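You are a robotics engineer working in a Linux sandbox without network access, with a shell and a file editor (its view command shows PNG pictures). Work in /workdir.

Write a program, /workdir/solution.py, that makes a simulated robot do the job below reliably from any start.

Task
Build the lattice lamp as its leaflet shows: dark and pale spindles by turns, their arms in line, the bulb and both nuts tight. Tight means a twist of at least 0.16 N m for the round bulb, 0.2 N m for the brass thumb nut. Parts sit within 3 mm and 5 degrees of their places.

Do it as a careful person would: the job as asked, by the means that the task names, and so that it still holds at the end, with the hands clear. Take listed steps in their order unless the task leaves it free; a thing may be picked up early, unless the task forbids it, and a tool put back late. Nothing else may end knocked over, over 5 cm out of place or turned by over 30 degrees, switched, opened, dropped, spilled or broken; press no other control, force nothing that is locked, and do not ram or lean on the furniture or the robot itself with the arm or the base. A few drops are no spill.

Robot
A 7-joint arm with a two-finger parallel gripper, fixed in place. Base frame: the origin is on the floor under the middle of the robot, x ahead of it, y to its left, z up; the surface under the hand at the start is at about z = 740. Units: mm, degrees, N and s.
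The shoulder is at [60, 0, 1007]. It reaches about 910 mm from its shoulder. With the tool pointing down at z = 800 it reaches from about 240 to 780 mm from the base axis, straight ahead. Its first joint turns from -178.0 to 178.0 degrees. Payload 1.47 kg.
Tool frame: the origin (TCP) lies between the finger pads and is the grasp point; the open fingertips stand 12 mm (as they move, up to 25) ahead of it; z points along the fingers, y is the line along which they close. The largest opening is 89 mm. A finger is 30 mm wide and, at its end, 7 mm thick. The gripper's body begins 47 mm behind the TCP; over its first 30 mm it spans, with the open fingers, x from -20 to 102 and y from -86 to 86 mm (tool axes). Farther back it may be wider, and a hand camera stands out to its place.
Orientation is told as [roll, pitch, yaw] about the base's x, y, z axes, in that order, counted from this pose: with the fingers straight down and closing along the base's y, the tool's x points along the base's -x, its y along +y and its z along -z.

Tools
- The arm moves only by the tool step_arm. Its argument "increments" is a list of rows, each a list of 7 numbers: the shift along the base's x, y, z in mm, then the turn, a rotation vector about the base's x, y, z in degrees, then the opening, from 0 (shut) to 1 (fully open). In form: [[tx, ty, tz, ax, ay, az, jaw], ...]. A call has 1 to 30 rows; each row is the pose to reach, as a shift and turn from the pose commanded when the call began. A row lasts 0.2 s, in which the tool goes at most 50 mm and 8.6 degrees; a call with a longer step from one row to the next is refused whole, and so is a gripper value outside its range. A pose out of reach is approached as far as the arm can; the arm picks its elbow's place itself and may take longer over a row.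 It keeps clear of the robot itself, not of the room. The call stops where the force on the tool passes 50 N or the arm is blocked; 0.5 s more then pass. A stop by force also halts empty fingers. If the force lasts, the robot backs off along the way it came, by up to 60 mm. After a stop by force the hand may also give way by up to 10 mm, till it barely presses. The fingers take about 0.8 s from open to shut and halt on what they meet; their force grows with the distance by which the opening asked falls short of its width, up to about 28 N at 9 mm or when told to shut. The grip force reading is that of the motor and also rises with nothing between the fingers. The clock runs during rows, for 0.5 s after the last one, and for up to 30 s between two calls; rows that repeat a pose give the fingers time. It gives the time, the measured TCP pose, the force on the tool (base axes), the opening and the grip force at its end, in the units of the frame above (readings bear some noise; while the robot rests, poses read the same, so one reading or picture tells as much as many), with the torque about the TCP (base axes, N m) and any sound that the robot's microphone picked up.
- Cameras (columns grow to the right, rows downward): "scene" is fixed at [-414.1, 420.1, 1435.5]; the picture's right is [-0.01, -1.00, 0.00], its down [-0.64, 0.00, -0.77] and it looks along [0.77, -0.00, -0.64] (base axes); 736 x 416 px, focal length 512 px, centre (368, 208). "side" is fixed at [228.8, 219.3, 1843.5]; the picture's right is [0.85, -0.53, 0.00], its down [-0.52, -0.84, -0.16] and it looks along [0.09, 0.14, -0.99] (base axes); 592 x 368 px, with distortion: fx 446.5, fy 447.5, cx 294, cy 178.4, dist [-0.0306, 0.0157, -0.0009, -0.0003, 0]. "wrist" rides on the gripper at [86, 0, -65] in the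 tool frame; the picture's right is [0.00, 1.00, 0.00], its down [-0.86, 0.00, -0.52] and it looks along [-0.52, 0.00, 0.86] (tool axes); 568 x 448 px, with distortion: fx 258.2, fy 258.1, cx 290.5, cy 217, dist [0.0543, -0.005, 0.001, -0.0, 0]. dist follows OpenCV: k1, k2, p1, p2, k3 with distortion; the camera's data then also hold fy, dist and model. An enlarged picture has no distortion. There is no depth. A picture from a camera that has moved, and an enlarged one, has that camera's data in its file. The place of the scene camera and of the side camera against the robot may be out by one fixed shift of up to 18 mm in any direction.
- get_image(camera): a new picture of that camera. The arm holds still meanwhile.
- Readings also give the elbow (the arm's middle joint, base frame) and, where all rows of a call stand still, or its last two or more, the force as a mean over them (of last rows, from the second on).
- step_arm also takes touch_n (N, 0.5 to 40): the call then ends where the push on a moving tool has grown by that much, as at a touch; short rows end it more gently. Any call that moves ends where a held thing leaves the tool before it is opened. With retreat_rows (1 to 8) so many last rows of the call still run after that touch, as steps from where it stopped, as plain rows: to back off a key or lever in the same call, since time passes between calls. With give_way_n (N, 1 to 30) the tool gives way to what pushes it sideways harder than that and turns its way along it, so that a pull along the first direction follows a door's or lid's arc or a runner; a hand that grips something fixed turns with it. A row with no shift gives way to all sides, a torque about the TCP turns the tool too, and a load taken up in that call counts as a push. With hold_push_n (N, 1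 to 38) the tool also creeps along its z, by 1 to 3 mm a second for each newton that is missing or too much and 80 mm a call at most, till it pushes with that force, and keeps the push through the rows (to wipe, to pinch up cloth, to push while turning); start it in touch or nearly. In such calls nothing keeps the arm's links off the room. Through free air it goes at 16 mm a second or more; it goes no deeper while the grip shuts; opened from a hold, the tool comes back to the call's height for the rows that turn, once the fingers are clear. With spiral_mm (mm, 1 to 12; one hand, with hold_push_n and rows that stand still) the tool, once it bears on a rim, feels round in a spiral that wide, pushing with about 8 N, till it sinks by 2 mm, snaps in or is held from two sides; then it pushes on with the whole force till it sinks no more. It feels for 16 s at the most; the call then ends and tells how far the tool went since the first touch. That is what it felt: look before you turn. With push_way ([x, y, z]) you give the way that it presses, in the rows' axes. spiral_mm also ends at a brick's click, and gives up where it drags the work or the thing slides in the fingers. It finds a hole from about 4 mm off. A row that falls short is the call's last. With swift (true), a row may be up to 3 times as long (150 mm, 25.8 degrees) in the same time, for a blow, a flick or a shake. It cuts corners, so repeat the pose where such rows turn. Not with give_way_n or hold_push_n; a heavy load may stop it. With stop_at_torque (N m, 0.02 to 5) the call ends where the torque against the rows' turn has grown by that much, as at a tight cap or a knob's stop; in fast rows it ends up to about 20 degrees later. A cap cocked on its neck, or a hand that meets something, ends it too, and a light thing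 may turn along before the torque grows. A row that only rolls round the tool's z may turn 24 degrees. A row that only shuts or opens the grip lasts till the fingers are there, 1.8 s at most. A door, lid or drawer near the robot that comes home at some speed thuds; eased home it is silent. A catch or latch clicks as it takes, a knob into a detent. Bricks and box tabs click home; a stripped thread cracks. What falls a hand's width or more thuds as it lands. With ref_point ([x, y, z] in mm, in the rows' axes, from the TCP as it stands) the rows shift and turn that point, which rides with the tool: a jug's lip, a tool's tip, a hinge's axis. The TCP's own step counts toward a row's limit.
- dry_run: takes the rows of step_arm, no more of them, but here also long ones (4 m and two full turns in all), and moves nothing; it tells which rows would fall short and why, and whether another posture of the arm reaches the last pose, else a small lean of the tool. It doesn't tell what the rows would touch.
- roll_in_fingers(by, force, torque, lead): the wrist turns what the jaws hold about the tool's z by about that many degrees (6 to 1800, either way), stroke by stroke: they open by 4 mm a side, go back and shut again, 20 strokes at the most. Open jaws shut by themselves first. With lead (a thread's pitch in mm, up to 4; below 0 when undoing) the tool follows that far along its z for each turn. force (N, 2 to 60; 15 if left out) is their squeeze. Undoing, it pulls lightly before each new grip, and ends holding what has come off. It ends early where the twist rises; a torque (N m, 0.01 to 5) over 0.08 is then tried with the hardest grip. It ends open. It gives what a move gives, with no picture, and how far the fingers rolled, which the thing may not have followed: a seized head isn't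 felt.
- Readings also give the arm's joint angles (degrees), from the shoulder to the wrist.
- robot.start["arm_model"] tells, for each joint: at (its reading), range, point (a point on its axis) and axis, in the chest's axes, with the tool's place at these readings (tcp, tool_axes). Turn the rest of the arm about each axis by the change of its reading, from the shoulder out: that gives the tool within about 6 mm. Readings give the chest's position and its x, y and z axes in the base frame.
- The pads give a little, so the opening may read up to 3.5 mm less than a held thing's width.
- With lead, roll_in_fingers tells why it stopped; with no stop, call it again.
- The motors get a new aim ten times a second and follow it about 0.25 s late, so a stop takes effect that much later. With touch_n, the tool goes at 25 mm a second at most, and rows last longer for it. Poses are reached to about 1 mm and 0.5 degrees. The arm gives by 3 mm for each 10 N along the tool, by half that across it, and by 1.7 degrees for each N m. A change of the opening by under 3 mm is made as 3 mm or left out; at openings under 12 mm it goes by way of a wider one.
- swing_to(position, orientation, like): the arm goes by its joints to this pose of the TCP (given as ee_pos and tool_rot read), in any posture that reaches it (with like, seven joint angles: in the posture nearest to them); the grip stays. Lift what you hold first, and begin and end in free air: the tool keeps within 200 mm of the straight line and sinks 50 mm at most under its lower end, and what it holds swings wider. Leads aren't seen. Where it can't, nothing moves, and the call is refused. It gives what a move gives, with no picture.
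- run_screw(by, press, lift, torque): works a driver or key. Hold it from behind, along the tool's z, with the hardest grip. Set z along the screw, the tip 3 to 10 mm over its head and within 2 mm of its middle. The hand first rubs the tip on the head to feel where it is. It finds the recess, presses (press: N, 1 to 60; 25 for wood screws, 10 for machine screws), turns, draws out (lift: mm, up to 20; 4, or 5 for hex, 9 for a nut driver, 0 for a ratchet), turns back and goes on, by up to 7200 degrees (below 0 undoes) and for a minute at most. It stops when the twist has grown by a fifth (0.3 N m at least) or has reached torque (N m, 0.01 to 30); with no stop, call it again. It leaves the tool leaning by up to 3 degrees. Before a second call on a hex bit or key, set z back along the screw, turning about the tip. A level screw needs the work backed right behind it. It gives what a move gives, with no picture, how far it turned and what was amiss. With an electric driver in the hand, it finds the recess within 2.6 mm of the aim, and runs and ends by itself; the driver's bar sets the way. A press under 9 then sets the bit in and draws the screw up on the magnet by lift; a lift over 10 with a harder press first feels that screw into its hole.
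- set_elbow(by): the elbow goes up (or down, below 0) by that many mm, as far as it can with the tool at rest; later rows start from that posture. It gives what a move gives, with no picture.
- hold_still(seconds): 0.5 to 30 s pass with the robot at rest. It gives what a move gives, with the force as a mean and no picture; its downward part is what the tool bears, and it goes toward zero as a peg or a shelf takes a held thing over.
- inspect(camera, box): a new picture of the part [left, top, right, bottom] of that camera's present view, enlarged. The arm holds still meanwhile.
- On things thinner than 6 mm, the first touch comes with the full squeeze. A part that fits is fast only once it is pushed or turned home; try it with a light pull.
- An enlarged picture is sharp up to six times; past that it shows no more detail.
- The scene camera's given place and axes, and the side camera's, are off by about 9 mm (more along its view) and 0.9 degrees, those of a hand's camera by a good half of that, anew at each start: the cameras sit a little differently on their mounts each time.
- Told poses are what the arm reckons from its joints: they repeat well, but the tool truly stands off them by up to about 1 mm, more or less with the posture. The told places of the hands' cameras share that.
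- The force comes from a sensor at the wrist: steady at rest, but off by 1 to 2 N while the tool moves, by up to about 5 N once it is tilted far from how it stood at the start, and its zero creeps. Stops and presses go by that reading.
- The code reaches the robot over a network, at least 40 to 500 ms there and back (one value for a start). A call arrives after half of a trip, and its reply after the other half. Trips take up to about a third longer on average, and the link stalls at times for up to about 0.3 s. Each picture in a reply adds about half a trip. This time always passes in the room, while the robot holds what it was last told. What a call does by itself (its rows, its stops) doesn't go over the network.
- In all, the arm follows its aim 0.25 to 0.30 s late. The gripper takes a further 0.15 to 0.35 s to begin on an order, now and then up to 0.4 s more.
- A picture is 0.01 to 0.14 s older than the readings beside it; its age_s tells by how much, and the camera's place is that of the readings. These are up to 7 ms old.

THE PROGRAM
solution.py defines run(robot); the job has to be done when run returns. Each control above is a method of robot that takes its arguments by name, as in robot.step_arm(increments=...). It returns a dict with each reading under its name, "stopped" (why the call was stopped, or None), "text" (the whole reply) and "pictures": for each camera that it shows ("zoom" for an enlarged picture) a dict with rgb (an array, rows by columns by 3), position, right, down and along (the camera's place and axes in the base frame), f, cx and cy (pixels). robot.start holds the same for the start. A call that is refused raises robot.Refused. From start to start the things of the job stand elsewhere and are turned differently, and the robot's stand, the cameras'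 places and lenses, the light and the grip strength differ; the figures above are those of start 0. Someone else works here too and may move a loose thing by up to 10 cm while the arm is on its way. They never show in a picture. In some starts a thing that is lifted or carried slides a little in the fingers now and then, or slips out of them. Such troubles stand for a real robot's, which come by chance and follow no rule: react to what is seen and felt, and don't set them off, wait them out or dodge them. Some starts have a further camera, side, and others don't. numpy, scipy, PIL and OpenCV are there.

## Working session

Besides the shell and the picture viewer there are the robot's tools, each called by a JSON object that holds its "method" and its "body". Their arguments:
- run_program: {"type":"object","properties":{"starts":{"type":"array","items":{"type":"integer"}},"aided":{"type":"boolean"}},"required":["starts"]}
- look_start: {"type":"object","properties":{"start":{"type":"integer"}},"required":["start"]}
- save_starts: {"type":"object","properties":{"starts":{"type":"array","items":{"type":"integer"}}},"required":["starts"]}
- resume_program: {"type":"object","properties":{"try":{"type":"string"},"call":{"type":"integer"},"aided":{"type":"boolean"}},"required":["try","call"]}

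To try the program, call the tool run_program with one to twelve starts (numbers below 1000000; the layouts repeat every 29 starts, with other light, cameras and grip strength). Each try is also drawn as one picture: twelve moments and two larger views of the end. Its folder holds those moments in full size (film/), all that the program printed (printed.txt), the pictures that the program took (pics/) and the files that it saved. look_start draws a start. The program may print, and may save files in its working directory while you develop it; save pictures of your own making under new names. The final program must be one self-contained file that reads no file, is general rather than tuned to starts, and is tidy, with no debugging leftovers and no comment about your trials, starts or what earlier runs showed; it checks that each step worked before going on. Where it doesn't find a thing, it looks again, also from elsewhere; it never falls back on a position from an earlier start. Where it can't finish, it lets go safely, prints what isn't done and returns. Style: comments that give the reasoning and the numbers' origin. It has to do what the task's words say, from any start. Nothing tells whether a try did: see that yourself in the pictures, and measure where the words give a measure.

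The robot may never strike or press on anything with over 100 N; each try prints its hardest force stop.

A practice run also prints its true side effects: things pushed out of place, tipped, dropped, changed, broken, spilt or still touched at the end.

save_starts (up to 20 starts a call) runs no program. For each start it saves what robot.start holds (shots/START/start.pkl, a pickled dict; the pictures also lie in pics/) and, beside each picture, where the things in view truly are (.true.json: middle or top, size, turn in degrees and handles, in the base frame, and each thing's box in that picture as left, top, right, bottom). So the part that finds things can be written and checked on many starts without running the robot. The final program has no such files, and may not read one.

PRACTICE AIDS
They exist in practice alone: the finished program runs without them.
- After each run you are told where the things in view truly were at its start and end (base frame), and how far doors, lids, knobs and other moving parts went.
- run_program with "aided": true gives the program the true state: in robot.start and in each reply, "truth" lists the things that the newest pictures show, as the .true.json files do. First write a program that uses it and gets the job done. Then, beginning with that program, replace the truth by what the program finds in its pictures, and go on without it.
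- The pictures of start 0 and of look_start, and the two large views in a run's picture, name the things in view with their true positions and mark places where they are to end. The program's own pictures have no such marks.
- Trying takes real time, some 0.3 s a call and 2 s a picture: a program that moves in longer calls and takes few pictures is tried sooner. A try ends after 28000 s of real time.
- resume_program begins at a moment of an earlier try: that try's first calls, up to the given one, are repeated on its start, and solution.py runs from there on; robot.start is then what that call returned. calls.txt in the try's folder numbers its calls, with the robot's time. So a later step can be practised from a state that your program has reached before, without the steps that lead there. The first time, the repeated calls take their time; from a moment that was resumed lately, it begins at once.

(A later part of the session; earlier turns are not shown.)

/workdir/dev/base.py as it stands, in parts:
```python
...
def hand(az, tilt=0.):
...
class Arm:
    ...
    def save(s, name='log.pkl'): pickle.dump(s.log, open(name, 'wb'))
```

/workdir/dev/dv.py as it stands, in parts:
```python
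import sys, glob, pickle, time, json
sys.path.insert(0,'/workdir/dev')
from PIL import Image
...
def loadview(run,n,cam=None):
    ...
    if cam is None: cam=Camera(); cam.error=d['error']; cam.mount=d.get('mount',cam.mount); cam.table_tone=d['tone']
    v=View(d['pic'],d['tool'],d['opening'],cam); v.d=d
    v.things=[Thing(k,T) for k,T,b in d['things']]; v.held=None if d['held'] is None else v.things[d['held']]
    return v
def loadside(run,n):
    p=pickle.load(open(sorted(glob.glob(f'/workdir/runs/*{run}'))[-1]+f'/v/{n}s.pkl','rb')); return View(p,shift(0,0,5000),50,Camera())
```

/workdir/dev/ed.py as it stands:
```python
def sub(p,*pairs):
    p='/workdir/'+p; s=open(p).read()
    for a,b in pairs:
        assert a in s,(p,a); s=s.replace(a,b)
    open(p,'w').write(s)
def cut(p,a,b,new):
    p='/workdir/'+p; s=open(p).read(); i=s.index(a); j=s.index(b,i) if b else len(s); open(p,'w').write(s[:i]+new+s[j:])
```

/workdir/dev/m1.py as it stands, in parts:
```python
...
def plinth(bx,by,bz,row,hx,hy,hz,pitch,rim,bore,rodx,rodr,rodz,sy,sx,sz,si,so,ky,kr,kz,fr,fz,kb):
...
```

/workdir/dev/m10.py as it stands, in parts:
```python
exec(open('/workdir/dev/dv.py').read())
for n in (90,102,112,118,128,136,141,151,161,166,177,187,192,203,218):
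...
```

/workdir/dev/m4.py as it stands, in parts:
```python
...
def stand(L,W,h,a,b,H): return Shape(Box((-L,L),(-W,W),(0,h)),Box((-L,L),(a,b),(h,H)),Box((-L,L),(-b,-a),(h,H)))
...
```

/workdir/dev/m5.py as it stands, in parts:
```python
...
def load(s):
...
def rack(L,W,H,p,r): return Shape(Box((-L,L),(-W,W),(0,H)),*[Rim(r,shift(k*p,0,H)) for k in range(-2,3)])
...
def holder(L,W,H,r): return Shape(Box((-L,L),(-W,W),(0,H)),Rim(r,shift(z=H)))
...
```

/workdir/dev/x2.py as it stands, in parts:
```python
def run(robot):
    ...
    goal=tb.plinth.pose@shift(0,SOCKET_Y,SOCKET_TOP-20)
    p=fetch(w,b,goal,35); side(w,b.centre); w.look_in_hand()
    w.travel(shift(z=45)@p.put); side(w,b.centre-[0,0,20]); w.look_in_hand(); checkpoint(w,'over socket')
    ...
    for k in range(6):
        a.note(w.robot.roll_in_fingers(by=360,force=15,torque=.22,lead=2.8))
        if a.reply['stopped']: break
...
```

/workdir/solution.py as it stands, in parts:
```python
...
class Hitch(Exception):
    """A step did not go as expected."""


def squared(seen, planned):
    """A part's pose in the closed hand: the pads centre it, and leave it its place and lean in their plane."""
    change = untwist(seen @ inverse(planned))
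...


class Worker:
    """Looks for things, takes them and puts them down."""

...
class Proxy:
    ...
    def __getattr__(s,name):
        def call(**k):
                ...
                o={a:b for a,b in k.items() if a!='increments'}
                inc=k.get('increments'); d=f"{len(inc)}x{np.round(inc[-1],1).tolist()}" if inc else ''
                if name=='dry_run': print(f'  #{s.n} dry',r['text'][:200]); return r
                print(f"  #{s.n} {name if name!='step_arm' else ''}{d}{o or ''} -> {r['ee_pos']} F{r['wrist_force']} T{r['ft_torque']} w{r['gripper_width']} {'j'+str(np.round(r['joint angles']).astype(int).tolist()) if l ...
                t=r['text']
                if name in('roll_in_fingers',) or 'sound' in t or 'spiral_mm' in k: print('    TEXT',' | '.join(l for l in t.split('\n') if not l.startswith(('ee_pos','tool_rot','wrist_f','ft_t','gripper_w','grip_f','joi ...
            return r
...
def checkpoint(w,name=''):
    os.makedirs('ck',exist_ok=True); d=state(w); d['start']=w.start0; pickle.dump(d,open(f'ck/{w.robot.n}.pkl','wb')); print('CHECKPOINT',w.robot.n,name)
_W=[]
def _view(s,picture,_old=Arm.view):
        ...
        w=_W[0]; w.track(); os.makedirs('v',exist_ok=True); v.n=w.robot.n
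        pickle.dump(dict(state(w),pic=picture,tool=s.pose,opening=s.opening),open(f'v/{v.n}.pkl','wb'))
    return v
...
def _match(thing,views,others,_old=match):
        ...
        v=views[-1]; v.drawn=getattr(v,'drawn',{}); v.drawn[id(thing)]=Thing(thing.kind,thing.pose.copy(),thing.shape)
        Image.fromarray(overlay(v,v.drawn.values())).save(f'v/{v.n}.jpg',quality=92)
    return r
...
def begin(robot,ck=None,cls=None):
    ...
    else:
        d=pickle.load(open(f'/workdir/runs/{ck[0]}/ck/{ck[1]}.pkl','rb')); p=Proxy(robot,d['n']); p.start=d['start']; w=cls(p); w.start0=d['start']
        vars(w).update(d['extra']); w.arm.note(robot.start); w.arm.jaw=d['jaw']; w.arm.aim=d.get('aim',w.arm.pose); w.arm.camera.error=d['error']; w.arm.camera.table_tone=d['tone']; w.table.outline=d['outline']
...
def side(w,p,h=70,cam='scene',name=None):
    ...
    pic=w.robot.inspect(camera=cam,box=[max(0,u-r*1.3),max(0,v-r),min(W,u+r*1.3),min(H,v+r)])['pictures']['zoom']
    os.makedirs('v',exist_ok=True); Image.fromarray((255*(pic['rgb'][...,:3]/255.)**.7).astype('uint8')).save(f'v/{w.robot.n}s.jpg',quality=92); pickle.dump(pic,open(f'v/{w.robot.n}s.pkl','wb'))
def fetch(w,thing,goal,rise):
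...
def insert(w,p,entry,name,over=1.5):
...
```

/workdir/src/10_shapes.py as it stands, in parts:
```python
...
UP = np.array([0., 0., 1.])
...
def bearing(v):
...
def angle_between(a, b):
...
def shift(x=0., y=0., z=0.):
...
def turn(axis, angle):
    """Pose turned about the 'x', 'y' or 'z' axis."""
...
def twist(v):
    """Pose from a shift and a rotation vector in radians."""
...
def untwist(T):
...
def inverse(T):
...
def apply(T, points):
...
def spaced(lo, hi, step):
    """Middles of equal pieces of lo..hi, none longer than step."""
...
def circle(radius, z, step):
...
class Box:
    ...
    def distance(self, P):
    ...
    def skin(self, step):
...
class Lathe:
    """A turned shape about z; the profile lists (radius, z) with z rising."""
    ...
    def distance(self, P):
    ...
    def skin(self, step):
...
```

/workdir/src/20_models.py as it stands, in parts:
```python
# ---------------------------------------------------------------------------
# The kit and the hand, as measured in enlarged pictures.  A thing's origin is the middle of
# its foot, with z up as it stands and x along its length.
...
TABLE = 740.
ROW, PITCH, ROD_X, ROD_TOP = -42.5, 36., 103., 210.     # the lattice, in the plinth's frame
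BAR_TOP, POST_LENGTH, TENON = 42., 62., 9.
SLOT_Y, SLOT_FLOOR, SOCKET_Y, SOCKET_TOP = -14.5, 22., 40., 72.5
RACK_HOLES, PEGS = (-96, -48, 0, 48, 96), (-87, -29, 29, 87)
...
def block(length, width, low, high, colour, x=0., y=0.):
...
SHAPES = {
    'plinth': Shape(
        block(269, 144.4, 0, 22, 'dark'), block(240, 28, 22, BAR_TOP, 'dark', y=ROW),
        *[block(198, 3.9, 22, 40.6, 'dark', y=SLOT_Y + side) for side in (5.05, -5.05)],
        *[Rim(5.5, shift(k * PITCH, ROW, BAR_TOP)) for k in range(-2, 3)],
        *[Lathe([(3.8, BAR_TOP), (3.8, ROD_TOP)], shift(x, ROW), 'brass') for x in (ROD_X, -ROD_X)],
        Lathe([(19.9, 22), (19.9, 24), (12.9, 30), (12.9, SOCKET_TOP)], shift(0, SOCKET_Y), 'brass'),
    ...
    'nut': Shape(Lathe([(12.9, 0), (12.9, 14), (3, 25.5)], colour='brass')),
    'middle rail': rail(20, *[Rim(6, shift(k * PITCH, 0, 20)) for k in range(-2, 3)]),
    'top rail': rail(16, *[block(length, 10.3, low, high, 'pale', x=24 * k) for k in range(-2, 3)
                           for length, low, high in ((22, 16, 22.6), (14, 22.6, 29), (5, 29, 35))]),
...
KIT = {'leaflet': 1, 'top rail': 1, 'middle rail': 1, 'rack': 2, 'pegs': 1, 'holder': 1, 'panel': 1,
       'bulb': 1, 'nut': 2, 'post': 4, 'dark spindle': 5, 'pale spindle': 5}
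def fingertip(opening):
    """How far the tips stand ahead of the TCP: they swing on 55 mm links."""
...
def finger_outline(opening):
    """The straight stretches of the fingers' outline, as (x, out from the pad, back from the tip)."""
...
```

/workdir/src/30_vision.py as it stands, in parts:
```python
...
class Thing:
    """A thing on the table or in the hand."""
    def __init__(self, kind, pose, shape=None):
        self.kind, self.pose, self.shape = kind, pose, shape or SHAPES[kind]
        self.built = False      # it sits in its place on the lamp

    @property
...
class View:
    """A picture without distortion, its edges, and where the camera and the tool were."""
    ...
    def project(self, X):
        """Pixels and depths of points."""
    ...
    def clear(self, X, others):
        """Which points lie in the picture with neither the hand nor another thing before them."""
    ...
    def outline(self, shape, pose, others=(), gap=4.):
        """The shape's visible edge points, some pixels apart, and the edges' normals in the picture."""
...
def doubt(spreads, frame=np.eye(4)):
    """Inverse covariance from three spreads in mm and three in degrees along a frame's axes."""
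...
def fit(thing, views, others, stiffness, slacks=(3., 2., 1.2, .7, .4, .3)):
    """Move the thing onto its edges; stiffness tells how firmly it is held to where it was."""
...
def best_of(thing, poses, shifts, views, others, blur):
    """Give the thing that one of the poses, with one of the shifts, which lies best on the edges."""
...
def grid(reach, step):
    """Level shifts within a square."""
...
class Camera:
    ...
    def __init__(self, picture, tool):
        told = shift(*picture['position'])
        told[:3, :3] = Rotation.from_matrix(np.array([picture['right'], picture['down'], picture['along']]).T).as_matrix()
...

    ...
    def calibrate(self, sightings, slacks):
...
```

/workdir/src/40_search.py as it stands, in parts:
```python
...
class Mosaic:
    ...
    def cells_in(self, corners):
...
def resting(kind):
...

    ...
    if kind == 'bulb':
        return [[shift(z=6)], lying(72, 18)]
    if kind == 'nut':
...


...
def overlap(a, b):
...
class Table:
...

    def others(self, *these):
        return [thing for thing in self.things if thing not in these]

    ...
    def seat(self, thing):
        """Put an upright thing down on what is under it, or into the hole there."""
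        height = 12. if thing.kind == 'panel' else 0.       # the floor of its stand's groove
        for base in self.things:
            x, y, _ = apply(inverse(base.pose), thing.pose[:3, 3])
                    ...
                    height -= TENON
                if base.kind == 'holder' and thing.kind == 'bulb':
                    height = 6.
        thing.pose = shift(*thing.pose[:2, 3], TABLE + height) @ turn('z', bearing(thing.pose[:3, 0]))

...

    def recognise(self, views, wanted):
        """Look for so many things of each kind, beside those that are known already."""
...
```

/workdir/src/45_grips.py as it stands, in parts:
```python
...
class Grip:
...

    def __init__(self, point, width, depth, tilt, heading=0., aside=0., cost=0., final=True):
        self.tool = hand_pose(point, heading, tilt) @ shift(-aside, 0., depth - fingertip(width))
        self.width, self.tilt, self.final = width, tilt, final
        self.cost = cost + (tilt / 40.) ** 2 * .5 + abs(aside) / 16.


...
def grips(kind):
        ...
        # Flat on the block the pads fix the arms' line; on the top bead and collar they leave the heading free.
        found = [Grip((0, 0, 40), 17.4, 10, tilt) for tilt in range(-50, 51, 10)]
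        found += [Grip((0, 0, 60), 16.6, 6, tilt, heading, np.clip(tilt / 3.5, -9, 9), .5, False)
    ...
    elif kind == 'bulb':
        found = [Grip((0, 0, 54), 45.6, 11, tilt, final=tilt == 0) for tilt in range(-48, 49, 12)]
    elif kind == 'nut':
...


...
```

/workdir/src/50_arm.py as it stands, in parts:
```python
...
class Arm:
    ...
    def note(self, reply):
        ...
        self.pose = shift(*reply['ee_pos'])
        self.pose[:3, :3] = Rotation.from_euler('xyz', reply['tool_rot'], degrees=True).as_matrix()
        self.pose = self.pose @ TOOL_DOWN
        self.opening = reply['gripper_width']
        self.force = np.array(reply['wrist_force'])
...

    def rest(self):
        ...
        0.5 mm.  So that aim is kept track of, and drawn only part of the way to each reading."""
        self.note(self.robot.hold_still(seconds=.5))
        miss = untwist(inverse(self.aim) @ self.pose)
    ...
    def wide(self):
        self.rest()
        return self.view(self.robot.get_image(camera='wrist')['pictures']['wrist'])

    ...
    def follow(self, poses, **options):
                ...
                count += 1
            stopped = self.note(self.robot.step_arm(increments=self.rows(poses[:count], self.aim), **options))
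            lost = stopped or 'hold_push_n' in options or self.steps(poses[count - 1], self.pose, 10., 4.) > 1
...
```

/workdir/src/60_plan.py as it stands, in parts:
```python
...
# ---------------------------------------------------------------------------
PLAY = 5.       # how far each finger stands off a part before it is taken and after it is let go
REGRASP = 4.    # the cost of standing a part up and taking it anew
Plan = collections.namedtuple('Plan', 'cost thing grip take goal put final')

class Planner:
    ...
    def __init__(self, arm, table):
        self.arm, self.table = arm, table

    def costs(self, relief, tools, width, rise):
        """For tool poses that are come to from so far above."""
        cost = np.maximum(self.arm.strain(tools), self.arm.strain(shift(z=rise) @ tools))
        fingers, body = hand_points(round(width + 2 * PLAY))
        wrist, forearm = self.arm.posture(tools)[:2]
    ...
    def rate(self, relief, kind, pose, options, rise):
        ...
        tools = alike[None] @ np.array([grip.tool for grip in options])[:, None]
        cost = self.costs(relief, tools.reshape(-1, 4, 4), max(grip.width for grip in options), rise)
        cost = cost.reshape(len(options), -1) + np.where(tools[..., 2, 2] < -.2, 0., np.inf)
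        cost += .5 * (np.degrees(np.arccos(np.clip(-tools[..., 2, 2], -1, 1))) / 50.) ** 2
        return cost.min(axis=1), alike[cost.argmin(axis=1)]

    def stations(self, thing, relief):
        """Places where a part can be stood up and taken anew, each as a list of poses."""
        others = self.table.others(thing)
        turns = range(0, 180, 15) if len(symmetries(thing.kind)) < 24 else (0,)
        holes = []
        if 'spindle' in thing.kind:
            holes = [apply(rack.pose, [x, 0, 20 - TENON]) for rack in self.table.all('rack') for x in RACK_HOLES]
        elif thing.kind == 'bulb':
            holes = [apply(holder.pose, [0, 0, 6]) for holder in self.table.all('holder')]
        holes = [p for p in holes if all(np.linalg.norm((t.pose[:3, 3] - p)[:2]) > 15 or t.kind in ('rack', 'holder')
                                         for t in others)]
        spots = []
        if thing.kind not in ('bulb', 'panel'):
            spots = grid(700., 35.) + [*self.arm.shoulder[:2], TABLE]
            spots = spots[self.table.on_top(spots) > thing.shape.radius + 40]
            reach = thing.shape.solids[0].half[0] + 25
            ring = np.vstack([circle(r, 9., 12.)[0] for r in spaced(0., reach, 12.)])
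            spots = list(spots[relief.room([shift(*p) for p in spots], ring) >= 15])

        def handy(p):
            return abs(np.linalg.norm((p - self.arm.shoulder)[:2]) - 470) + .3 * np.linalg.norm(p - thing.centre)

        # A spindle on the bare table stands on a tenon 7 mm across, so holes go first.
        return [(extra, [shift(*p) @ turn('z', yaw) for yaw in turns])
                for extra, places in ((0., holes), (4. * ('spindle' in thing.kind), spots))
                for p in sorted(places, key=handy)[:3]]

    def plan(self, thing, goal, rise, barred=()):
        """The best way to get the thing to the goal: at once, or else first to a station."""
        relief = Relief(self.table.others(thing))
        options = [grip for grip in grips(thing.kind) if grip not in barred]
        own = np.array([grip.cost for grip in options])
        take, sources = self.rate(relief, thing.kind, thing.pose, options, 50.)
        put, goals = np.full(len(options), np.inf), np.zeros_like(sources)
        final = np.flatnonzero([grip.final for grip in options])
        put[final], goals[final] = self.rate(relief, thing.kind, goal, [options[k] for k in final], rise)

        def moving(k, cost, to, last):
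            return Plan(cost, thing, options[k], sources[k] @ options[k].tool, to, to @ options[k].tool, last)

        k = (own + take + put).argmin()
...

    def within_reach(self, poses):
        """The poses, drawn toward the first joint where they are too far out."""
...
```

```bash
cd /workdir && cat > /tmp/e.py <<'E'
import sys; sys.path.insert(0,'/workdir/dev')
from ed import *
sub('src/20_models.py',
 ("SLOT_Y, SLOT_FLOOR, SOCKET_Y, SOCKET_TOP = -14.5, 22., 40., 72.5","SLOT_Y, SLOT_FLOOR, SLOT_TOP = -14.5, 24., 40.6\nSOCKET_Y, SOCKET_TOP, HOLDER_FLOOR = 40., 72.5, 5."),
 ("block(198, 3.9, 22, 40.6, 'dark'","block(196.4, 3.7, 22, SLOT_TOP, 'dark'"),
 ("for side in (5.05, -5.05)","for side in (5.1, -5.1)"),
 ("Lathe([(3.8, BAR_TOP), (3.8, ROD_TOP)], shift","Lathe([(3.8, BAR_TOP), (3.8, ROD_TOP - 2), (2.7, ROD_TOP)], shift"))
sub('src/30_vision.py',
 ("        self.built = False      # it sits in its place on the lamp\n","        self.place = None       # its place on the lamp, once it sits there\n"))
sub('src/40_search.py',
 ("        return [[shift(z=6)], lying(72, 18)]","        return [[shift(z=HOLDER_FLOOR)], lying(72, 18)]"),
 ("""        height = 12. if thing.kind == 'panel' else 0.       # the floor of its stand's groove
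""","""        height = 0.
"""),
 ("""                if base.kind == 'holder' and thing.kind == 'bulb':
                    height = 6.
""","""        height = {'panel': 14.5, 'bulb': HOLDER_FLOOR}.get(thing.kind, height)      # these stand in a groove or hole only
"""))
cut('src/40_search.py',"    def recognise(",None,'''    def recognise(self, views, middle, reach):
        """Look within the reach of a point for whatever of the kit is not known."""
        mosaic = Mosaic(views, middle, reach)
        if self.outline is None:
            self.find_edge(mosaic)
        for kinds in (('leaflet', 'top rail', 'middle rail', 'rack', 'pegs'), ('panel', 'holder'),
                      ('bulb', 'nut', 'post', 'dark spindle', 'pale spindle')):
            trials = [trial for kind in kinds if self.missing(kind) for trial in self.trials(kind, mosaic, views)]
            for score, thing in sorted(trials, key=lambda trial: -trial[0]):
                if score > .05 and self.missing(thing.kind) and not any(overlap(thing, other) for other in self.things):
                    if 'spindle' in thing.kind and thing.lean < 20:
                        self.find_arms(thing, nearest_views(views, thing))
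                    self.things.append(thing)
        # What the panel and the bulb stand in is largely hidden by them.
        for kind, base, turns in (('panel', 'stand', [0]), ('bulb', 'holder', range(0, 180, 6))):
            for thing in self.all(kind):
                if thing.lean < 20 and not thing.place and not self.all(base):
                    under = Thing(base, shift(*thing.pose[:2, 3], TABLE) @ turn('z', bearing(thing.pose[:3, 0])))
                    best_of(under, [under.pose @ turn('z', yaw) for yaw in turns], np.zeros((1, 3)),
                            nearest_views(views, under), self.things, 2.)
                    self.things.append(under)

    def trials(self, kind, mosaic, views):
        """Things of this kind where its colours are, each with a score from its colours and edges."""
        allowed = ndimage.binary_dilation(mosaic.cells_in(self.outline), iterations=3)
        for leaflet in self.all('leaflet'):     # its drawings would pass for parts, its corners for the bulb
            rim = 35 * (kind == 'bulb')
            allowed &= ~mosaic.cells_in(apply(leaflet.pose, [[x, y, 0] for x in (-210 - rim, 210 + rim) for y in (-rim, 400)]))
        for attitudes in resting(kind):
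            guesses = ((Thing(kind, pose), colour) for pose, colour in mosaic.guesses(kind, attitudes, allowed))
            free = (guess for guess in guesses if not any(overlap(guess[0], other) for other in self.things))
            for thing, colour in itertools.islice(free, 2 * KIT[kind] + 2):
                reach = {'leaflet': 36., 'panel': 28.}.get(kind, 6.)
                edges = self.settle(thing, views, reach, attitudes if thing.lean > 20 else ())
                yield edges * edges * colour, thing

    def review(self, views, middle, reach):
        """Forget the loose things that are gone from their places, and look for all that is missing."""
        for thing in self.others(self.plinth):
            near = nearest_views(views, thing)
            if not thing.place and np.linalg.norm((thing.centre - middle)[:2]) < reach:
                share, count = match(thing, near, self.others(thing))
                if count > 60 and share < .4 and thing.kind in KIT:
                    self.things.remove(thing)
        self.recognise(views, middle, reach + 60.)

    def refit(self, base, views, stiffness, slacks=(2., 1.2, .7, .4, .3)):
        """Fit the plinth or a part that carries others; what is built on the plinth goes with it."""
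        before, others = base.pose, self.others(base)
        fit(base, views, others, stiffness, slacks)
        for thing in others:
            if base is self.plinth and thing.place:
                thing.pose = base.pose @ inverse(before) @ thing.pose
        return match(base, views, others)
''')
sub('src/40_search.py',("    def others(self, *these):","""    def loose(self, kind):
        return [thing for thing in self.all(kind) if not thing.place]

    def missing(self, kind):
        return KIT[kind] - len(self.all(kind))

    def others(self, *these):"""))
sub('src/45_grips.py',
 ("""    def __init__(self, point, width, depth, tilt, heading=0., aside=0., cost=0., final=True):""",
  """    def __init__(self, point, width, depth, tilt, heading=0., aside=0., cost=0., final=True):"""),
 ("        self.width, self.tilt, self.final = width, tilt, final\n",
  "        self.width, self.tilt, self.final = width, tilt, final\n        self.gap = width + (10. if width > 6 else 5.)       # the opening before and after; the panel has little room\n"),
 ("Grip((0, 0, 40), 17.4, 10, tilt)","Grip((0, 0, 40), 17.5, 10, tilt)"),
 ("Grip((0, 0, 54), 45.6, 11","Grip((0, 0, 55.6), 44.8, 12"))
sub('src/60_plan.py',
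 ("PLAY = 5.       # how far each finger stands off a part before it is taken and after it is let go\n",""),
 ("'cost thing grip take goal put final'","'cost thing grip source goal base final'"),
 ("def costs(self, relief, tools, width, rise):","def costs(self, relief, tools, gap, rise):"),
 ("hand_points(round(width + 2 * PLAY))","hand_points(round(gap))"),
 ("max(grip.width for grip in options), rise)","max(grip.gap for grip in options), rise)"),
 ("""        return cost.min(axis=1), alike[cost.argmin(axis=1)]""",
  """        # Of poses that are much alike, the one with the least turn from the hand's present pose wins.
        cost += .06 * (3 - (tools[..., :3, :3] * self.arm.pose[:3, :3]).sum(axis=(-1, -2)))
        return cost.min(axis=1), alike[cost.argmin(axis=1)]"""))
cut('src/60_plan.py',"    def stations(","    def within_reach(",'''    def stations(self, thing, relief):
        """Places where a part can be stood up and taken anew, each with a cost, its base and a list of poses."""
        table, holes, spots = self.table, [], []
        if 'spindle' in thing.kind:
            holes = [(rack, apply(rack.pose, [x, 0, 20 - TENON])) for rack in table.all('rack') for x in RACK_HOLES]
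        elif thing.kind == 'bulb':
            holes = [(holder, apply(holder.pose, [0, 0, HOLDER_FLOOR])) for holder in table.all('holder')]
        elif thing.kind == 'panel':
            return [(0., stand, [stand.pose @ shift(z=14.5)]) for stand in table.all('stand')]
        holes = [(base, p) for base, p in holes
                 if all(other.shape.distance(apply(inverse(other.pose), p + 18 * UP)) > 12 for other in table.others(thing, base))]
        if thing.kind != 'bulb':
            spots = grid(700., 35.) + [*self.arm.shoulder[:2], TABLE]
            spots = spots[table.on_top(spots) > thing.shape.radius + 40]
            ring = np.vstack([circle(r, 9., 12.)[0] for r in spaced(0., thing.shape.solids[0].half[0] + 25, 12.)])
            spots = [(None, p) for p in spots[relief.room([shift(*p) for p in spots], ring) >= 15]]

        def handy(place):
            return (abs(np.linalg.norm((place[1] - self.arm.shoulder)[:2]) - 470)
                    + .3 * np.linalg.norm(place[1] - thing.centre))

        # A spindle on the bare table stands on a tenon 7 mm across, so holes go first.
        turns = range(0, 180, 15) if len(symmetries(thing.kind)) < 24 else (0,)
        return [(extra, base, [shift(*p) @ turn('z', yaw) for yaw in turns])
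                for extra, places in ((0., holes), (4. * ('spindle' in thing.kind), spots))
                for base, p in sorted(places, key=handy)[:3]]

    def plan(self, thing, goal, base, rise):
        """The best way to get the thing to the goal: at once, or else first to a station."""
        relief = Relief(self.table.others(thing))
        options = grips(thing.kind)
        own = np.array([grip.cost + self.failures[thing, grip] for grip in options])
        take, sources = self.rate(relief, thing.kind, thing.pose, options, 50.)
        put, goals = np.full(len(options), np.inf), np.zeros_like(sources)
        final = np.flatnonzero([grip.final for grip in options])
        put[final], goals[final] = self.rate(relief, thing.kind, goal, [options[k] for k in final], rise)
        k = (own + take + put).argmin()
        best = Plan((own + take + put)[k], thing, options[k], sources[k], goals[k], base, True)
        first, second = (np.argsort(own + cost)[:count] for cost, count in ((take, 10), (put, 4)))
        least = REGRASP + (own + take).min() + (own + put).min()
        for extra, station, poses in self.stations(thing, relief) if least < best.cost else ():
            for pose in poses if least + extra < best.cost else ():
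                via, places = self.rate(relief, thing.kind, pose, [options[k] for k in np.r_[first, second]], 50.)
                down, on = (own + take)[first] + via[:len(first)], (own + put)[second] + via[len(first):]
                cost, k = REGRASP + extra + down.min() + on.min(), first[down.argmin()]
                if cost < best.cost:
                    best = Plan(cost, thing, options[k], sources[k], places[down.argmin()], station, False)
        return best

    def aside(self, thing, grip):
        """The best way to stand the held part down."""
        relief, plans = Relief(self.table.others(thing)), [Plan(np.inf, thing, grip, None, None, None, False)]
        for extra, station, poses in self.stations(thing, relief):
            for pose in poses:
                cost, goal = self.rate(relief, thing.kind, pose, [grip], 50.)
                plans.append(Plan(extra + cost[0], thing, grip, None, goal[0], station, False))
        return min(plans, key=lambda plan: plan.cost)

''')
sub('src/60_plan.py',("        self.arm, self.table = arm, table\n","        self.arm, self.table = arm, table\n        self.failures = collections.Counter()       # added costs of the grips that went wrong on a thing\n"))
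E
python3 /tmp/e.py
cat > src/70_work.py <<'E'


# ---------------------------------------------------------------------------
# Handling the parts.
# ---------------------------------------------------------------------------
class Hitch(Exception):
    """A step did not go as expected."""


# Level offsets at which a hole is felt for; the chamfers catch a part from about 1 mm off.
TAPS = np.vstack([np.zeros((1, 3)), circle(1.4, 0., 1.5)[0][::2], circle(2.8, 0., 1.6)[0]])


def squared(seen, planned):
    """A part's pose in the closed hand: the pads centre it, and leave it its place and lean in their plane."""
    change = untwist(seen @ inverse(planned))
    return twist(change * [1, 0, 1, 0, 1, 0]) @ planned


def twin(kind, pose, like):
    """Of the poses in which a part looks as in this one, the nearest to the other."""
    alike = pose @ symmetries(kind)
    return alike[(alike[:, :3, :3] * like[:3, :3]).sum(axis=(1, 2)).argmax()]


class Worker:
    """Looks for things, takes them and puts them down."""

    def __init__(self, robot):
        self.robot = robot
        self.arm = Arm(robot)
        self.table = Table(self.arm.camera)
        self.planner = Planner(self.arm, self.table)
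        self.held = self.grip = self.in_hand = None
        self.sweeps = 0
        scene = robot.start['pictures']['scene']        # the fixed camera is aimed at the work
        eye, along = np.array(scene['position']), np.array(scene['along'])
        self.middle = eye + along * (TABLE - eye[2]) / along[2]

    def lookouts(self):
        """Poses on two arcs round the robot, above the leaflet; each sweep has them a little elsewhere."""
        middle = bearing(self.middle - self.arm.shoulder) + (0, 6, -4)[self.sweeps % 3]
        self.sweeps += 1
        places = ([(14 * k - 9, 400., 90) for k in range(-4, 5)] + [(11 * k + 6, 590., -90) for k in range(5, -6, -1)])
        return [shift(*self.arm.shoulder[:2]) @ turn('z', middle + azimuth)
                @ hand_pose((distance, 0., TABLE + 340.), heading, -15.) for azimuth, distance, heading in places]

    def sweep(self, spot=None, reach=0.):
        """Pictures of the whole table, or enlarged ones of the surroundings of a spot."""
        arm, views, poses = self.arm, [], self.lookouts()
        if spot is not None:
            away = np.array([np.linalg.norm((apply(T @ arm.camera.mount, [0, 0, 400]) - spot)[:2]) for T in poses])
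            poses = [T for T, distance in zip(poses, away) if distance <= np.sort(away)[6]]
        self.rise()
        arm.set_opening(FULL_OPENING)
        for pose in poses:
            arm.follow(arm.arc(arm.pose, pose))
            views.append(arm.wide() if spot is None else arm.zoom([spot], reach))
        return views

    def rise(self):
        """Straight up, to above everything on the table."""
        arm = self.arm
        arm.follow(self.planner.within_reach(arm.line(arm.pose, shift(z=max(0., TABLE + 340. - arm.pose[2, 3])) @ arm.pose)))
        arm.raise_elbow()

    def survey(self):
        """Find the plinth, learn from it how the camera sits, and find all else."""
        arm, table = self.arm, self.table
        while not table.plinth:
            if self.sweeps == 3:
                raise Hitch('the plinth is not to be seen')
            views = self.sweep()
            table.find_plinth(views, self.middle)
        table.things = [table.plinth]
        fingers = []
        for opening in (50., 20.):
            arm.set_opening(opening)
            fingers.append(arm.zoom(apply(arm.pose, finger_outline(50.).ends.reshape(-1, 3)), 8.))
        table.calibrate(views, fingers)
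        table.recognise(views, table.plinth.centre, 720.)
        if any(table.missing(kind) for kind in KIT):
            self.search()

    def search(self, spot=None):
        """Bring what is known up to date: round a spot, or on the whole table."""
        table = self.table
        if spot is not None:
            table.review(self.sweep(spot, 150.), spot, 140.)     # things are moved by 100 mm at most
        if spot is None or any(table.missing(kind) for kind in KIT):
            views = self.sweep()
            table.refit(table.plinth, nearest_views(views, table.plinth, 10), LEVEL, (8, 6, 4, 3, 2, 1, .7, .5))
            table.review(views, table.plinth.centre, 660.)

    def track(self):
        if self.held:
            self.held.pose = self.arm.pose @ self.in_hand

    def check(self, stopped):
        """Raise a hitch if a move was cut short or the part is out of the hand."""
        self.track()
        if self.held and (self.arm.opening < self.grip.width - 5. or 'left' in (stopped or '')):
            self.table.things.remove(self.held)
            self.held = None
            raise Hitch('the part slipped out')
        if stopped:
            raise Hitch(stopped)

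    def travel(self, target):
        arm = self.arm
        arm.raise_elbow()
        self.track()
        for leg in self.planner.way(target, self.held):
            if len(leg) > 1 or arm.steps(arm.pose, leg[0], 1., .5) > 1:
                self.check(arm.follow(leg))
        arm.raise_elbow()
        self.check(arm.steps(arm.pose, target, 5., 3.) > 1 and 'the pose is out of reach')

    def picture(self, thing, margin):
        return self.arm.zoom(apply(thing.pose, thing.shape.skin), margin)

    def look(self, thing):
        """Fit a loose thing from close by; raises a hitch if it is not where it was."""
        table, view = self.table, self.picture(thing, 12.)
        table.settle(thing, [view], 5.)
        if 'spindle' in thing.kind and thing.lean < 20:
            table.find_arms(thing, [view])
        if match(thing, [view], table.others(thing))[0] < .45:
            table.things.remove(thing)
            raise Hitch('the part is not where it was')
        return view

    def take(self, plan, view):
        """Come down on a part, look once more and lift it."""
        arm, thing, grip = self.arm, plan.thing, plan.grip
        tool = plan.source @ grip.tool
        arm.glide(shift(z=50) @ tool)
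        self.check(arm.glide(tool, 5., touch_n=6.))
        close, others = self.picture(thing, 8.), self.table.others(thing)
        fit(thing, [view, close], others, LEVEL if thing.lean < 20 and thing.kind != 'panel' else FREE, (1.5, 1., .6, .4, .3))
        match(thing, [close], others)
        arm.set_opening(0.)
        arm.rest()
        if abs(arm.opening - grip.width) > 3.2:
            raise Hitch('the fingers did not close on the part')
        source = twin(thing.kind, thing.pose, plan.source)
        self.held, self.grip, self.in_hand = thing, grip, squared(inverse(arm.pose) @ source, inverse(grip.tool))
        self.check(arm.glide(shift(z=20) @ arm.aim, 5.))
        self.check(arm.glide(shift(z=30) @ arm.aim, 15.))

    def look_in_hand(self, view):
        """See whether the part has slid between the pads."""
        thing, tool = self.held, self.arm.pose
        self.track()
        others = self.table.others(thing)
        expected = match(thing, [view], others)[0]
        trial, pivot = Thing(thing.kind, thing.pose), tool @ shift(z=fingertip(self.grip.width) - 12.)
        best_of(trial, [pivot @ turn('y', lean) @ inverse(pivot) @ thing.pose for lean in range(-12, 13, 2)],
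                grid(8., 1.)[:, [0, 2, 1]] @ tool[:3, :3].T, [view], others, .8)
        fit(trial, [view], others, doubt([2., .1, 2., .1, 3., .1], tool), (1.2, .7, .5, .4, .3, .3))
        found = match(trial, [view], others)[0]
        if found > expected + .1:
            self.in_hand = inverse(tool) @ trial.pose
            self.track()
        return max(found, expected)

    def put(self, plan, entries, hover):
        """Carry the held part over its goal, look at both, and lower it until it sits."""
        arm, base = self.arm, plan.base
        relative = inverse(base.pose) @ plan.goal if base else None
        self.travel(shift(z=entries[0] + hover) @ plan.goal @ inverse(self.in_hand))
        foot = plan.thing.shape.skin[plan.thing.shape.skin[:, 2] < 1.]
        view = arm.zoom(np.vstack([apply(self.held.pose, self.held.shape.skin), apply(shift(z=entries[0]) @ plan.goal, foot)]), 14.)
        self.look_in_hand(view)
        goal = plan.goal
        if base:
            self.table.refit(base, [view], doubt([1., 1., .3, .05, .05, .2]))
            goal = base.pose @ relative
        self.lower(goal @ inverse(self.in_hand), entries)
        return goal

    def press(self, tool, mm, force):
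        """Go to the pose until the part touches; tells how far above the pose that was."""
        stopped = self.arm.glide(tool, mm, touch_n=force)
        self.check(None if 'as much as was asked' in (stopped or '') else stopped)
        return self.arm.pose[2, 3] - tool[2, 3]

    def lower(self, tool, entries):
        """Come down to the tool's pose, feeling for each hole that the part meets on the way."""
        arm = self.arm
        self.check(arm.glide(shift(z=arm.pose[2, 3] - tool[2, 3]) @ tool, 10.))
        for entry in entries:
            self.press(shift(z=entry + 4.) @ tool, 5., 6.)
            depth = min(5., entry + 1.5)
            for tap in TAPS:
                if tap.any():
                    self.check(arm.follow([shift(z=3.) @ arm.aim, shift(*tap[:2], arm.aim[2, 3] - tool[2, 3] + 3.) @ tool]))
                if self.press(shift(*tap[:2], entry - depth) @ tool, 1., 6.) < 2. or entry < 3:
                    tool = shift(*tap) @ tool
                    break
            else:
                raise Hitch('the part does not go in')
        if arm.pose[2, 3] - tool[2, 3] > 7:
            self.press(shift(z=4.) @ tool, 5., 8.)
        if self.press(shift(z=-2.) @ tool, 1., 6.) > 4.5:
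            raise Hitch('the part does not go home')

    def release(self, goal):
        arm, thing = self.arm, self.held
        arm.set_opening(self.grip.gap)
        self.held, thing.pose = None, goal
        arm.glide(shift(z=15) @ arm.aim, 5.)
        arm.glide(shift(z=35) @ arm.aim, 15.)
E
cat > src/80_build.py <<'E'


# ---------------------------------------------------------------------------
# Building the lamp.
# ---------------------------------------------------------------------------
# A place is a part's pose in the plinth's frame, and the heights over it at which the part meets a hole or rod.
Place = collections.namedtuple('Place', 'name kind pose entries')


class Builder(Worker):
    """Works through the leaflet."""

    def places(self):
        """The leaflet's steps in their order."""
        def away(x):
            return np.linalg.norm((apply(self.table.plinth.pose, [x, ROW, 0]) - self.arm.shoulder)[:2])

        # The hand leans away from the rods and toward the robot, so outer and far spindles go first.
        holes = sorted(range(-2, 3), key=lambda k: (abs(k) < 2, -away(k * PITCH)))
        rods = (('left', -ROD_X), ('right', ROD_X))
        places = [Place('bulb', 'bulb', shift(0, SOCKET_Y, 63.7), (SOCKET_TOP - 63.7,))]
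        for level, rail_name, floor, colours in (('lower', 'middle rail', BAR_TOP, ('dark', 'pale')),
                                                 ('upper', 'top rail', BAR_TOP + POST_LENGTH + 20, ('pale', 'dark'))):
            places += [Place(f'{level} {side} post', 'post', shift(x, ROW, floor), (ROD_TOP - floor,)) for side, x in rods]
            places += [Place(f'{level} spindle {k + 3}', colours[k % 2] + ' spindle',
                             shift(k * PITCH, ROW, floor - TENON), (TENON,)) for k in holes]
            places.append(Place(rail_name, rail_name, shift(0, ROW, floor + POST_LENGTH),
                                (ROD_TOP - floor - POST_LENGTH, TENON)))
        places += [Place(f'{side} nut', 'nut', shift(x, ROW, 208.), (2.,)) for side, x in rods]
        return places + [Place('panel', 'panel', shift(0, SLOT_Y, 34.) @ turn('x', -3.) @ shift(z=-4.), (7.,))]

    def plan(self, place, things):
        """The best plan for getting one of the things into the place."""
        base = self.table.plinth
        if place.name.startswith('upper spindle'):
            base = self.table.all('middle rail')[0]
        goal = self.table.plinth.pose @ place.pose
        if base is not self.table.plinth:
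            goal = twin(base.kind, base.pose, self.table.plinth.pose) @ inverse(base.place.pose) @ place.pose
        plan = min((self.planner.plan(thing, goal, base, place.entries[0] + self.hover(place.kind)) for thing in things),
                   key=lambda plan: plan.cost)
        if not np.isfinite(plan.cost):
            raise Hitch('no grip has room')
        return plan

    @staticmethod
    def hover(kind):
        return 28. if 'spindle' in kind else 14.

    def fetch(self, place):
        """Take a part for the place, planning anew on what a close look shows."""
        arm = self.arm
        plan = self.plan(place, self.table.loose(place.kind))
        for _ in range(3):
            tool = plan.source @ plan.grip.tool
            arm.set_opening(plan.grip.gap + 3.)
            self.travel(shift(z=60) @ tool)
            view = self.look(plan.thing)
            plan = self.plan(place, [plan.thing])
            if arm.steps(tool, plan.source @ plan.grip.tool, 15., 12.) < 1:
                self.take(plan, view)
                return plan
        raise Hitch('the looks do not agree')

    def tighten(self, lead, torque):
        for _ in range(10):
            stopped = self.arm.command('roll_in_fingers', by=360, force=15, torque=torque, lead=lead)
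            if stopped:
                break

    def build(self, place):
        while True:
            plan = self.fetch(place)
            if plan.final:
                break
            goal = self.put(plan, ({'bulb': 16., 'panel': 15.}.get(place.kind, TENON) if plan.base else 0.,), 20.)
            self.release(goal)
        goal = self.put(plan, place.entries, self.hover(place.kind))
        if place.kind == 'bulb':
            self.tighten(2.8, .22)
            goal = shift(z=-7.2) @ goal
        elif place.kind == 'nut':
            self.tighten(2., .28)
            goal = shift(z=-6.) @ goal
        self.release(goal)
        plan.thing.place = place
        self.verify(plan.thing)

    def verify(self, thing):
        view = self.picture(thing, 10.)
        seen = Thing(thing.kind, thing.pose)
        fit(seen, [view], self.table.others(thing), doubt([2, 2, 1., 1, 1, 5]))
        match(seen, [view], self.table.others(thing))
        return seen
E
cat > dev/h.py <<'E'


# ---- development harness ----
import pickle, time, builtins, os, traceback
from PIL import Image
np.set_printoptions(suppress=True,precision=2,linewidth=170)
_log=open('log.txt','w')
def log(*a): builtins.print(*a,file=_log,flush=True)
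def print(*a): log('PRINT',*a); builtins.print(*a)
def show(T): return np.r_[T[:3,3].round(1), Rotation.from_matrix(T[:3,:3]).as_euler('xyz',degrees=True).round(1)].tolist()
def diff(A,B):
    "B against A: shift of the origin and turn, base axes"
    return np.r_[(B[:3,3]-A[:3,3]).round(1),np.degrees(untwist(B@inverse(A))[3:]).round(1)].tolist()
class Proxy:
    def __init__(s,robot,n=0): s.r=robot; s.n=n; s.start=robot.start; s.Refused=robot.Refused; s.truth=None
    def __getattr__(s,name):
        def call(**k):
            r=getattr(s.r,name)(**k); s.n+=1
            if r.get('truth'): s.truth=r['truth']
            if name not in ('get_image','inspect','hold_still'):
                o={a:b for a,b in k.items() if a!='increments'}
                inc=k.get('increments'); d=f"{len(inc)}x{np.round(inc[-1],1).tolist()}" if inc else ''
                if name=='dry_run': log(f'  #{s.n} dry',r['text'][:200]); return r
                st=(r['stopped'] or '').replace('the force on the tool changed by as much as was asked','TOUCH')
                log(f"  #{s.n} {name if name!='step_arm' else ''}{d}{o or ''} -> {r['ee_pos']} F{r['wrist_force']} T{r['ft_torque']} w{r['gripper_width']} {'j'+str(np.round(r['joint angles']).astype(int).tolist()) if len(k.get('increments',()))>8 else ''} {st[:170]}".replace(', ',',').replace('.0,',',').replace('.0]',']'))
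                t=r['text']
                if name in('roll_in_fingers',) or 'sound' in t or 'spiral_mm' in k: log('    TEXT',' | '.join(l for l in t.split('\n') if not l.startswith(('ee_pos','tool_rot','wrist_f','ft_t','gripper_w','grip_f','joint a','elbow','chest','time','joints allow','mean f'))))
            return r
        return call
def overlay(view,things,others=()):
    im=(255*(view.rgb/255.)**.7).astype('uint8')
    for t in things:
        X,n=view.outline(t.shape,t.pose,[o for o in others if o is not t])
        for u in view.project(X)[0]: cv2.circle(im,(int(round(u[0])),int(round(u[1]))),0,(0,255,255),-1)
    return im
def state(w):
    return dict(n=w.robot.n,things=[(t.kind,t.pose.copy(),t.place and tuple(t.place)) for t in w.table.things],outline=w.table.outline,error=w.arm.camera.error,mount=w.arm.camera.mount,tone=w.arm.camera.table_tone,jaw=w.arm.jaw,aim=w.arm.aim,
        held=w.table.things.index(w.held) if w.held else None,in_hand=w.in_hand,grip=grips(w.held.kind).index(w.grip) if w.held else None,extra={k:v for k,v in vars(w).items() if isinstance(v,(int,float,str,np.ndarray))})
def checkpoint(w,name=''):
    os.makedirs('ck',exist_ok=True); d=state(w); d['start']=w.start0; pickle.dump(d,open(f'ck/{w.robot.n}.pkl','wb')); log('CHECKPOINT',w.robot.n,name,'t',w.arm.reply['time'])
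_W=[]
def _view(s,picture,_old=Arm.view):
    v=_old(s,picture)
    if _W:
        w=_W[0]; w.track(); os.makedirs('v',exist_ok=True); v.n=w.robot.n
        pic=dict(picture); pic['rgb']=cv2.imencode('.png',np.ascontiguousarray(picture['rgb'][...,:3]))[1]
        pickle.dump(dict(state(w),pic=pic,tool=s.pose,opening=s.opening,truth=w.robot.truth),open(f'v/{v.n}.pkl','wb'))
    return v
Arm.view=_view
_M=[]
def _match(thing,views,others,_old=match):
    r=_old(thing,views,others)
    if _W and len(views)==1 and hasattr(views[-1],'n') and not _W[0].__dict__.get('quiet'):
        v=views[-1]; v.drawn=getattr(v,'drawn',{}); v.drawn[thing.kind]=Thing(thing.kind,thing.pose.copy(),thing.shape); _M.append((v,thing.kind,r,thing.pose.copy()))
    return r
match=_match
def flush():
    for v in {id(m[0]):m[0] for m in _M}.values(): Image.fromarray(overlay(v,v.drawn.values())).save(f'v/{v.n}.jpg',quality=92)
    out=list(_M); _M.clear(); return out
def true_error(w,kind,pose):
    c=apply(pose,SHAPES[kind].centre); T=[q for q in (w.robot.truth or []) if q.get('name','').replace('bored ','')==kind and 'centre' in q]
    if not T: return ''
    q=min(T,key=lambda q:np.linalg.norm(q['centre']-c)); lean=angle_between(pose[:3,2],UP)
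    return f"TRUE {(q['centre']-c).round(1).tolist()} tilt {min(q.get('tilt',0),180-q.get('tilt',0))} vs {min(lean,180-lean):.1f}"+(f" yaw {(q['yaw']-bearing(pose[:3,0])+90)%180-90:.1f}" if kind!='post' else '')
def sc(m): return f'{m[2][0]:.2f}/{m[2][1]}'
def wrapm(cls,name,after,before=None):
    if not hasattr(cls,name): return
    old=getattr(cls,name)
    def new(s,*a,**k):
        b=before(s,*a,**k) if before else None; r=None
        try: r=old(s,*a,**k); return r
        finally:
            try: after(s,r,b,*a,**k)
            except Exception: log(traceback.format_exc()[-300:])
    setattr(cls,name,new)
def _look(w,r,b,t,*a):
    m=flush(); log('look',m[-1][0].n,t.kind,sc(m[-1]),diff(b,t.pose),true_error(w,t.kind,t.pose))
wrapm(Worker,'look',_look,lambda w,t,*a:t.pose.copy())
def _take(w,r,b,p,*a):
    m=flush(); log('take',m and m[-1][0].n,m and sc(m[-1]),m and diff(b,m[-1][3]),m and true_error(w,p.thing.kind,m[-1][3]),'w',w.arm.opening)
wrapm(Worker,'take',_take,lambda w,p,*a:p.thing.pose.copy())
def _lih(w,r,b,v,*a):
    m=flush(); t=w.held; log('in hand',v.n,' '.join(sc(x) for x in m),diff(m[0][3],m[-1][3]),'ACCEPTED' if np.abs(b-w.in_hand).max()>1e-6 else '',true_error(w,t.kind,m[0][3]))
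wrapm(Worker,'look_in_hand',_lih,lambda w,*a:w.in_hand.copy())
def _refit(tb,r,b,base,*a):
    flush(); log('refit',base.kind,f'{r[0]:.2f}/{r[1]}',diff(b,base.pose))
wrapm(Table,'refit',_refit,lambda tb,base,*a:base.pose.copy())
wrapm(Worker,'lower',lambda w,r,b,tool,*a:log('lowered',(w.arm.pose[:3,3]-tool[:3,3]).round(1).tolist(),'calls',w.robot.n-b),lambda w,*a:w.robot.n)
def _verify(w,r,b,t,*a):
    m=flush(); log('verify',m[-1][0].n,t.kind,sc(m[-1]),diff(b,m[-1][3]),true_error(w,t.kind,m[-1][3]))
wrapm(Builder,'verify',_verify,lambda w,t,*a:t.pose.copy())
def _plan(w,p,b,place,things):
    if p: log(f'plan {place.name} cost {p.cost:.1f} tilt {p.grip.tilt} final {p.final} take',show(p.source@p.grip.tool),'put',show(p.goal@p.grip.tool),f'{time.process_time()-b:.1f}s')
wrapm(Builder,'plan',_plan,lambda *a:time.process_time())
def _quiet(tb,*a):
    _W[0].quiet=True; return list(tb.things),time.process_time()
def _rec(tb,r,b,*a):
    w=_W[0]; w.quiet=False; log(f'recognise {time.process_time()-b[1]:.0f}s missing',{k:tb.missing(k) for k in KIT if tb.missing(k)},'gone',[t.kind for t in b[0] if t not in tb.things])
    for t in tb.things:
        if t not in b[0]: log('  +',t.kind,show(t.pose),true_error(w,t.kind,t.pose))
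wrapm(Table,'recognise',_rec,_quiet)
wrapm(Builder,'build',lambda w,r,b,p:None,lambda w,p:checkpoint(w,'BUILD '+p.name))
def begin(robot,ck=None):
    if ck is None:
        w=Builder(Proxy(robot)); w.start0={k:v for k,v in robot.start.items()}
    else:
        d=pickle.load(open(f'/workdir/runs/{ck[0]}/ck/{ck[1]}.pkl','rb')); p=Proxy(robot,d['n']); p.start=d['start']; w=Builder(p); w.start0=d['start']
        vars(w).update(d['extra']); w.arm.note(robot.start); w.arm.jaw=d['jaw']; w.arm.aim=d.get('aim',w.arm.pose); w.arm.camera.error=d['error']; w.arm.camera.table_tone=d['tone']; w.table.outline=d['outline']
        for k,T,b in d['things']: t=Thing(k,T); t.place=Place(*b) if b else None; w.table.things.append(t)
        w.table.plinth=w.table.things[0]; w.held=None if d['held'] is None else w.table.things[d['held']]; w.in_hand=d['in_hand']
        if w.held: w.grip=grips(w.held.kind)[d['grip']]
    _W.append(w); return w
def side(w,p,h=70,cam='scene',name=None):
    sc=w.start0['pictures'][cam]; c=np.array(p)-sc['position']; d=c@sc['along']; u=sc['cx']+sc['f']*(c@sc['right'])/d; v=sc['cy']+sc['f']*(c@sc['down'])/d; r=sc['f']*h/d; H,W=sc['rgb'].shape[:2]
    pic=w.robot.inspect(camera=cam,box=[max(0,u-r*1.3),max(0,v-r),min(W,u+r*1.3),min(H,v+r)])['pictures']['zoom']
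    os.makedirs('v',exist_ok=True); Image.fromarray((255*(pic['rgb'][...,:3]/255.)**.7).astype('uint8')).save(f'v/{w.robot.n}s.jpg',quality=92)
E
cat > dev/x6.py <<'E'
def run(robot):
    w=begin(robot)
    try:
        w.survey()
        for p in w.places(): w.build(p)
        checkpoint(w,'end'); w.rise()
    except Exception:
        log(traceback.format_exc()[-500:]); checkpoint(w,'fail')
        side(w,w.arm.pose[:3,3],70)
    side(w,w.table.plinth.centre,140)
E
cd dev && python3 - <<'E'
from ed import *
sub('dev/dv.py',("    v=View(d['pic'],d['tool']","    if d['pic']['rgb'].ndim<3: d['pic']['rgb']=cv2.imdecode(d['pic']['rgb'],1)\n    v=View(d['pic'],d['tool']"),
("v.things=[Thing(k,T) for k,T,b in d['things']];","v.things=[Thing(k,T) for k,T,b in d['things']]\n    for t,x in zip(v.things,d['things']): t.place=Place(*x[2]) if isinstance(x[2],tuple) else None\n   "))
E
cd .. && bash build.sh x6
```

```text
(no output)
```

{"method": "run_program", "body": {"starts": [0], "aided": true}}

```text
start 0: the program ran to its end; ended at 513 s after 257 calls; force stops 0; side effects: none; picture: runs/015_start0/film.png
truly, at the start (base frame, mm): weighted lamp plinth middle [444.0, 391.0, 845.0], turned -49.0 degrees; dark spindle middle [317.0, 771.0, 780.0], turned 69.0 degrees; dark spindle middle [260.0, 681.0, 791.0], turned -45.0 degrees; dark spindle middle [363.0, 713.0, 780.0], turned -96.0 degrees; dark spindle middle [327.0, 613.0, 791.0], turned -45.0 degrees; dark spindle middle [398.0, 639.0, 780.0], turned 14.0 degrees; pale spindle middle [576.0, 216.0, 791.0], turned -45.0 degrees; pale spindle middle [610.0, 182.0, 791.0], turned -45.0 degrees; pale spindle middle [666.0, 206.0, 780.0], turned -49.0 degrees; pale spindle middle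 [592.0, 100.0, 780.0], turned 140.0 degrees; pale spindle middle [711.0, 81.0, 791.0], turned -45.0 degrees; bored post middle [144.0, 359.0, 771.0], turned -154.0 degrees; bored post middle [129.0, 692.0, 751.0], turned -34.0 degrees; bored post middle [441.0, 607.0, 771.0], turned 114.0 degrees; bored post middle [220.0, 797.0, 771.0], turned 28.0 degrees; middle rail middle [102.0, 536.0, 750.0], turned 136.0 degrees
truly, at the end (base frame, mm): weighted lamp plinth middle [444.0, 391.0, 845.0], turned -49.0 degrees; dark spindle middle [317.0, 771.0, 780.0], turned 69.0 degrees; dark spindle middle [365.0, 418.0, 813.0], turned -50.0 degrees; dark spindle middle [363.0, 713.0, 780.0], turned -96.0 degrees; dark spindle middle [459.0, 308.0, 813.0], turned 130.0 degrees; dark spindle middle [398.0, 639.0, 780.0], turned 14.0 degrees; pale spindle middle [576.0, 216.0, 791.0], turned -45.0 degrees; pale spindle middle [388.0, 391.0, 813.0], turned 131.0 degrees; pale spindle middle [666.0, 206.0, 780.0], turned -49.0 degrees; pale spindle middle [592.0, 100.0, 780.0], turned 140.0 degrees; pale spindle middle [711.0, 81.0, 791.0], turned -45.0 degrees; bored post middle [345.0, 441.0, 813.0], turned 172.0 degrees; bored post middle [129.0, 692.0, 751.0], turned -34.0 degrees; bored post middle [480.0, 285.0, 813.0], turned 115.0 degrees; bored post middle [220.0, 797.0, 771.0], turned 28.0 degrees; middle rail middle [102.0, 536.0, 750.0], turned 136.0 degrees
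```

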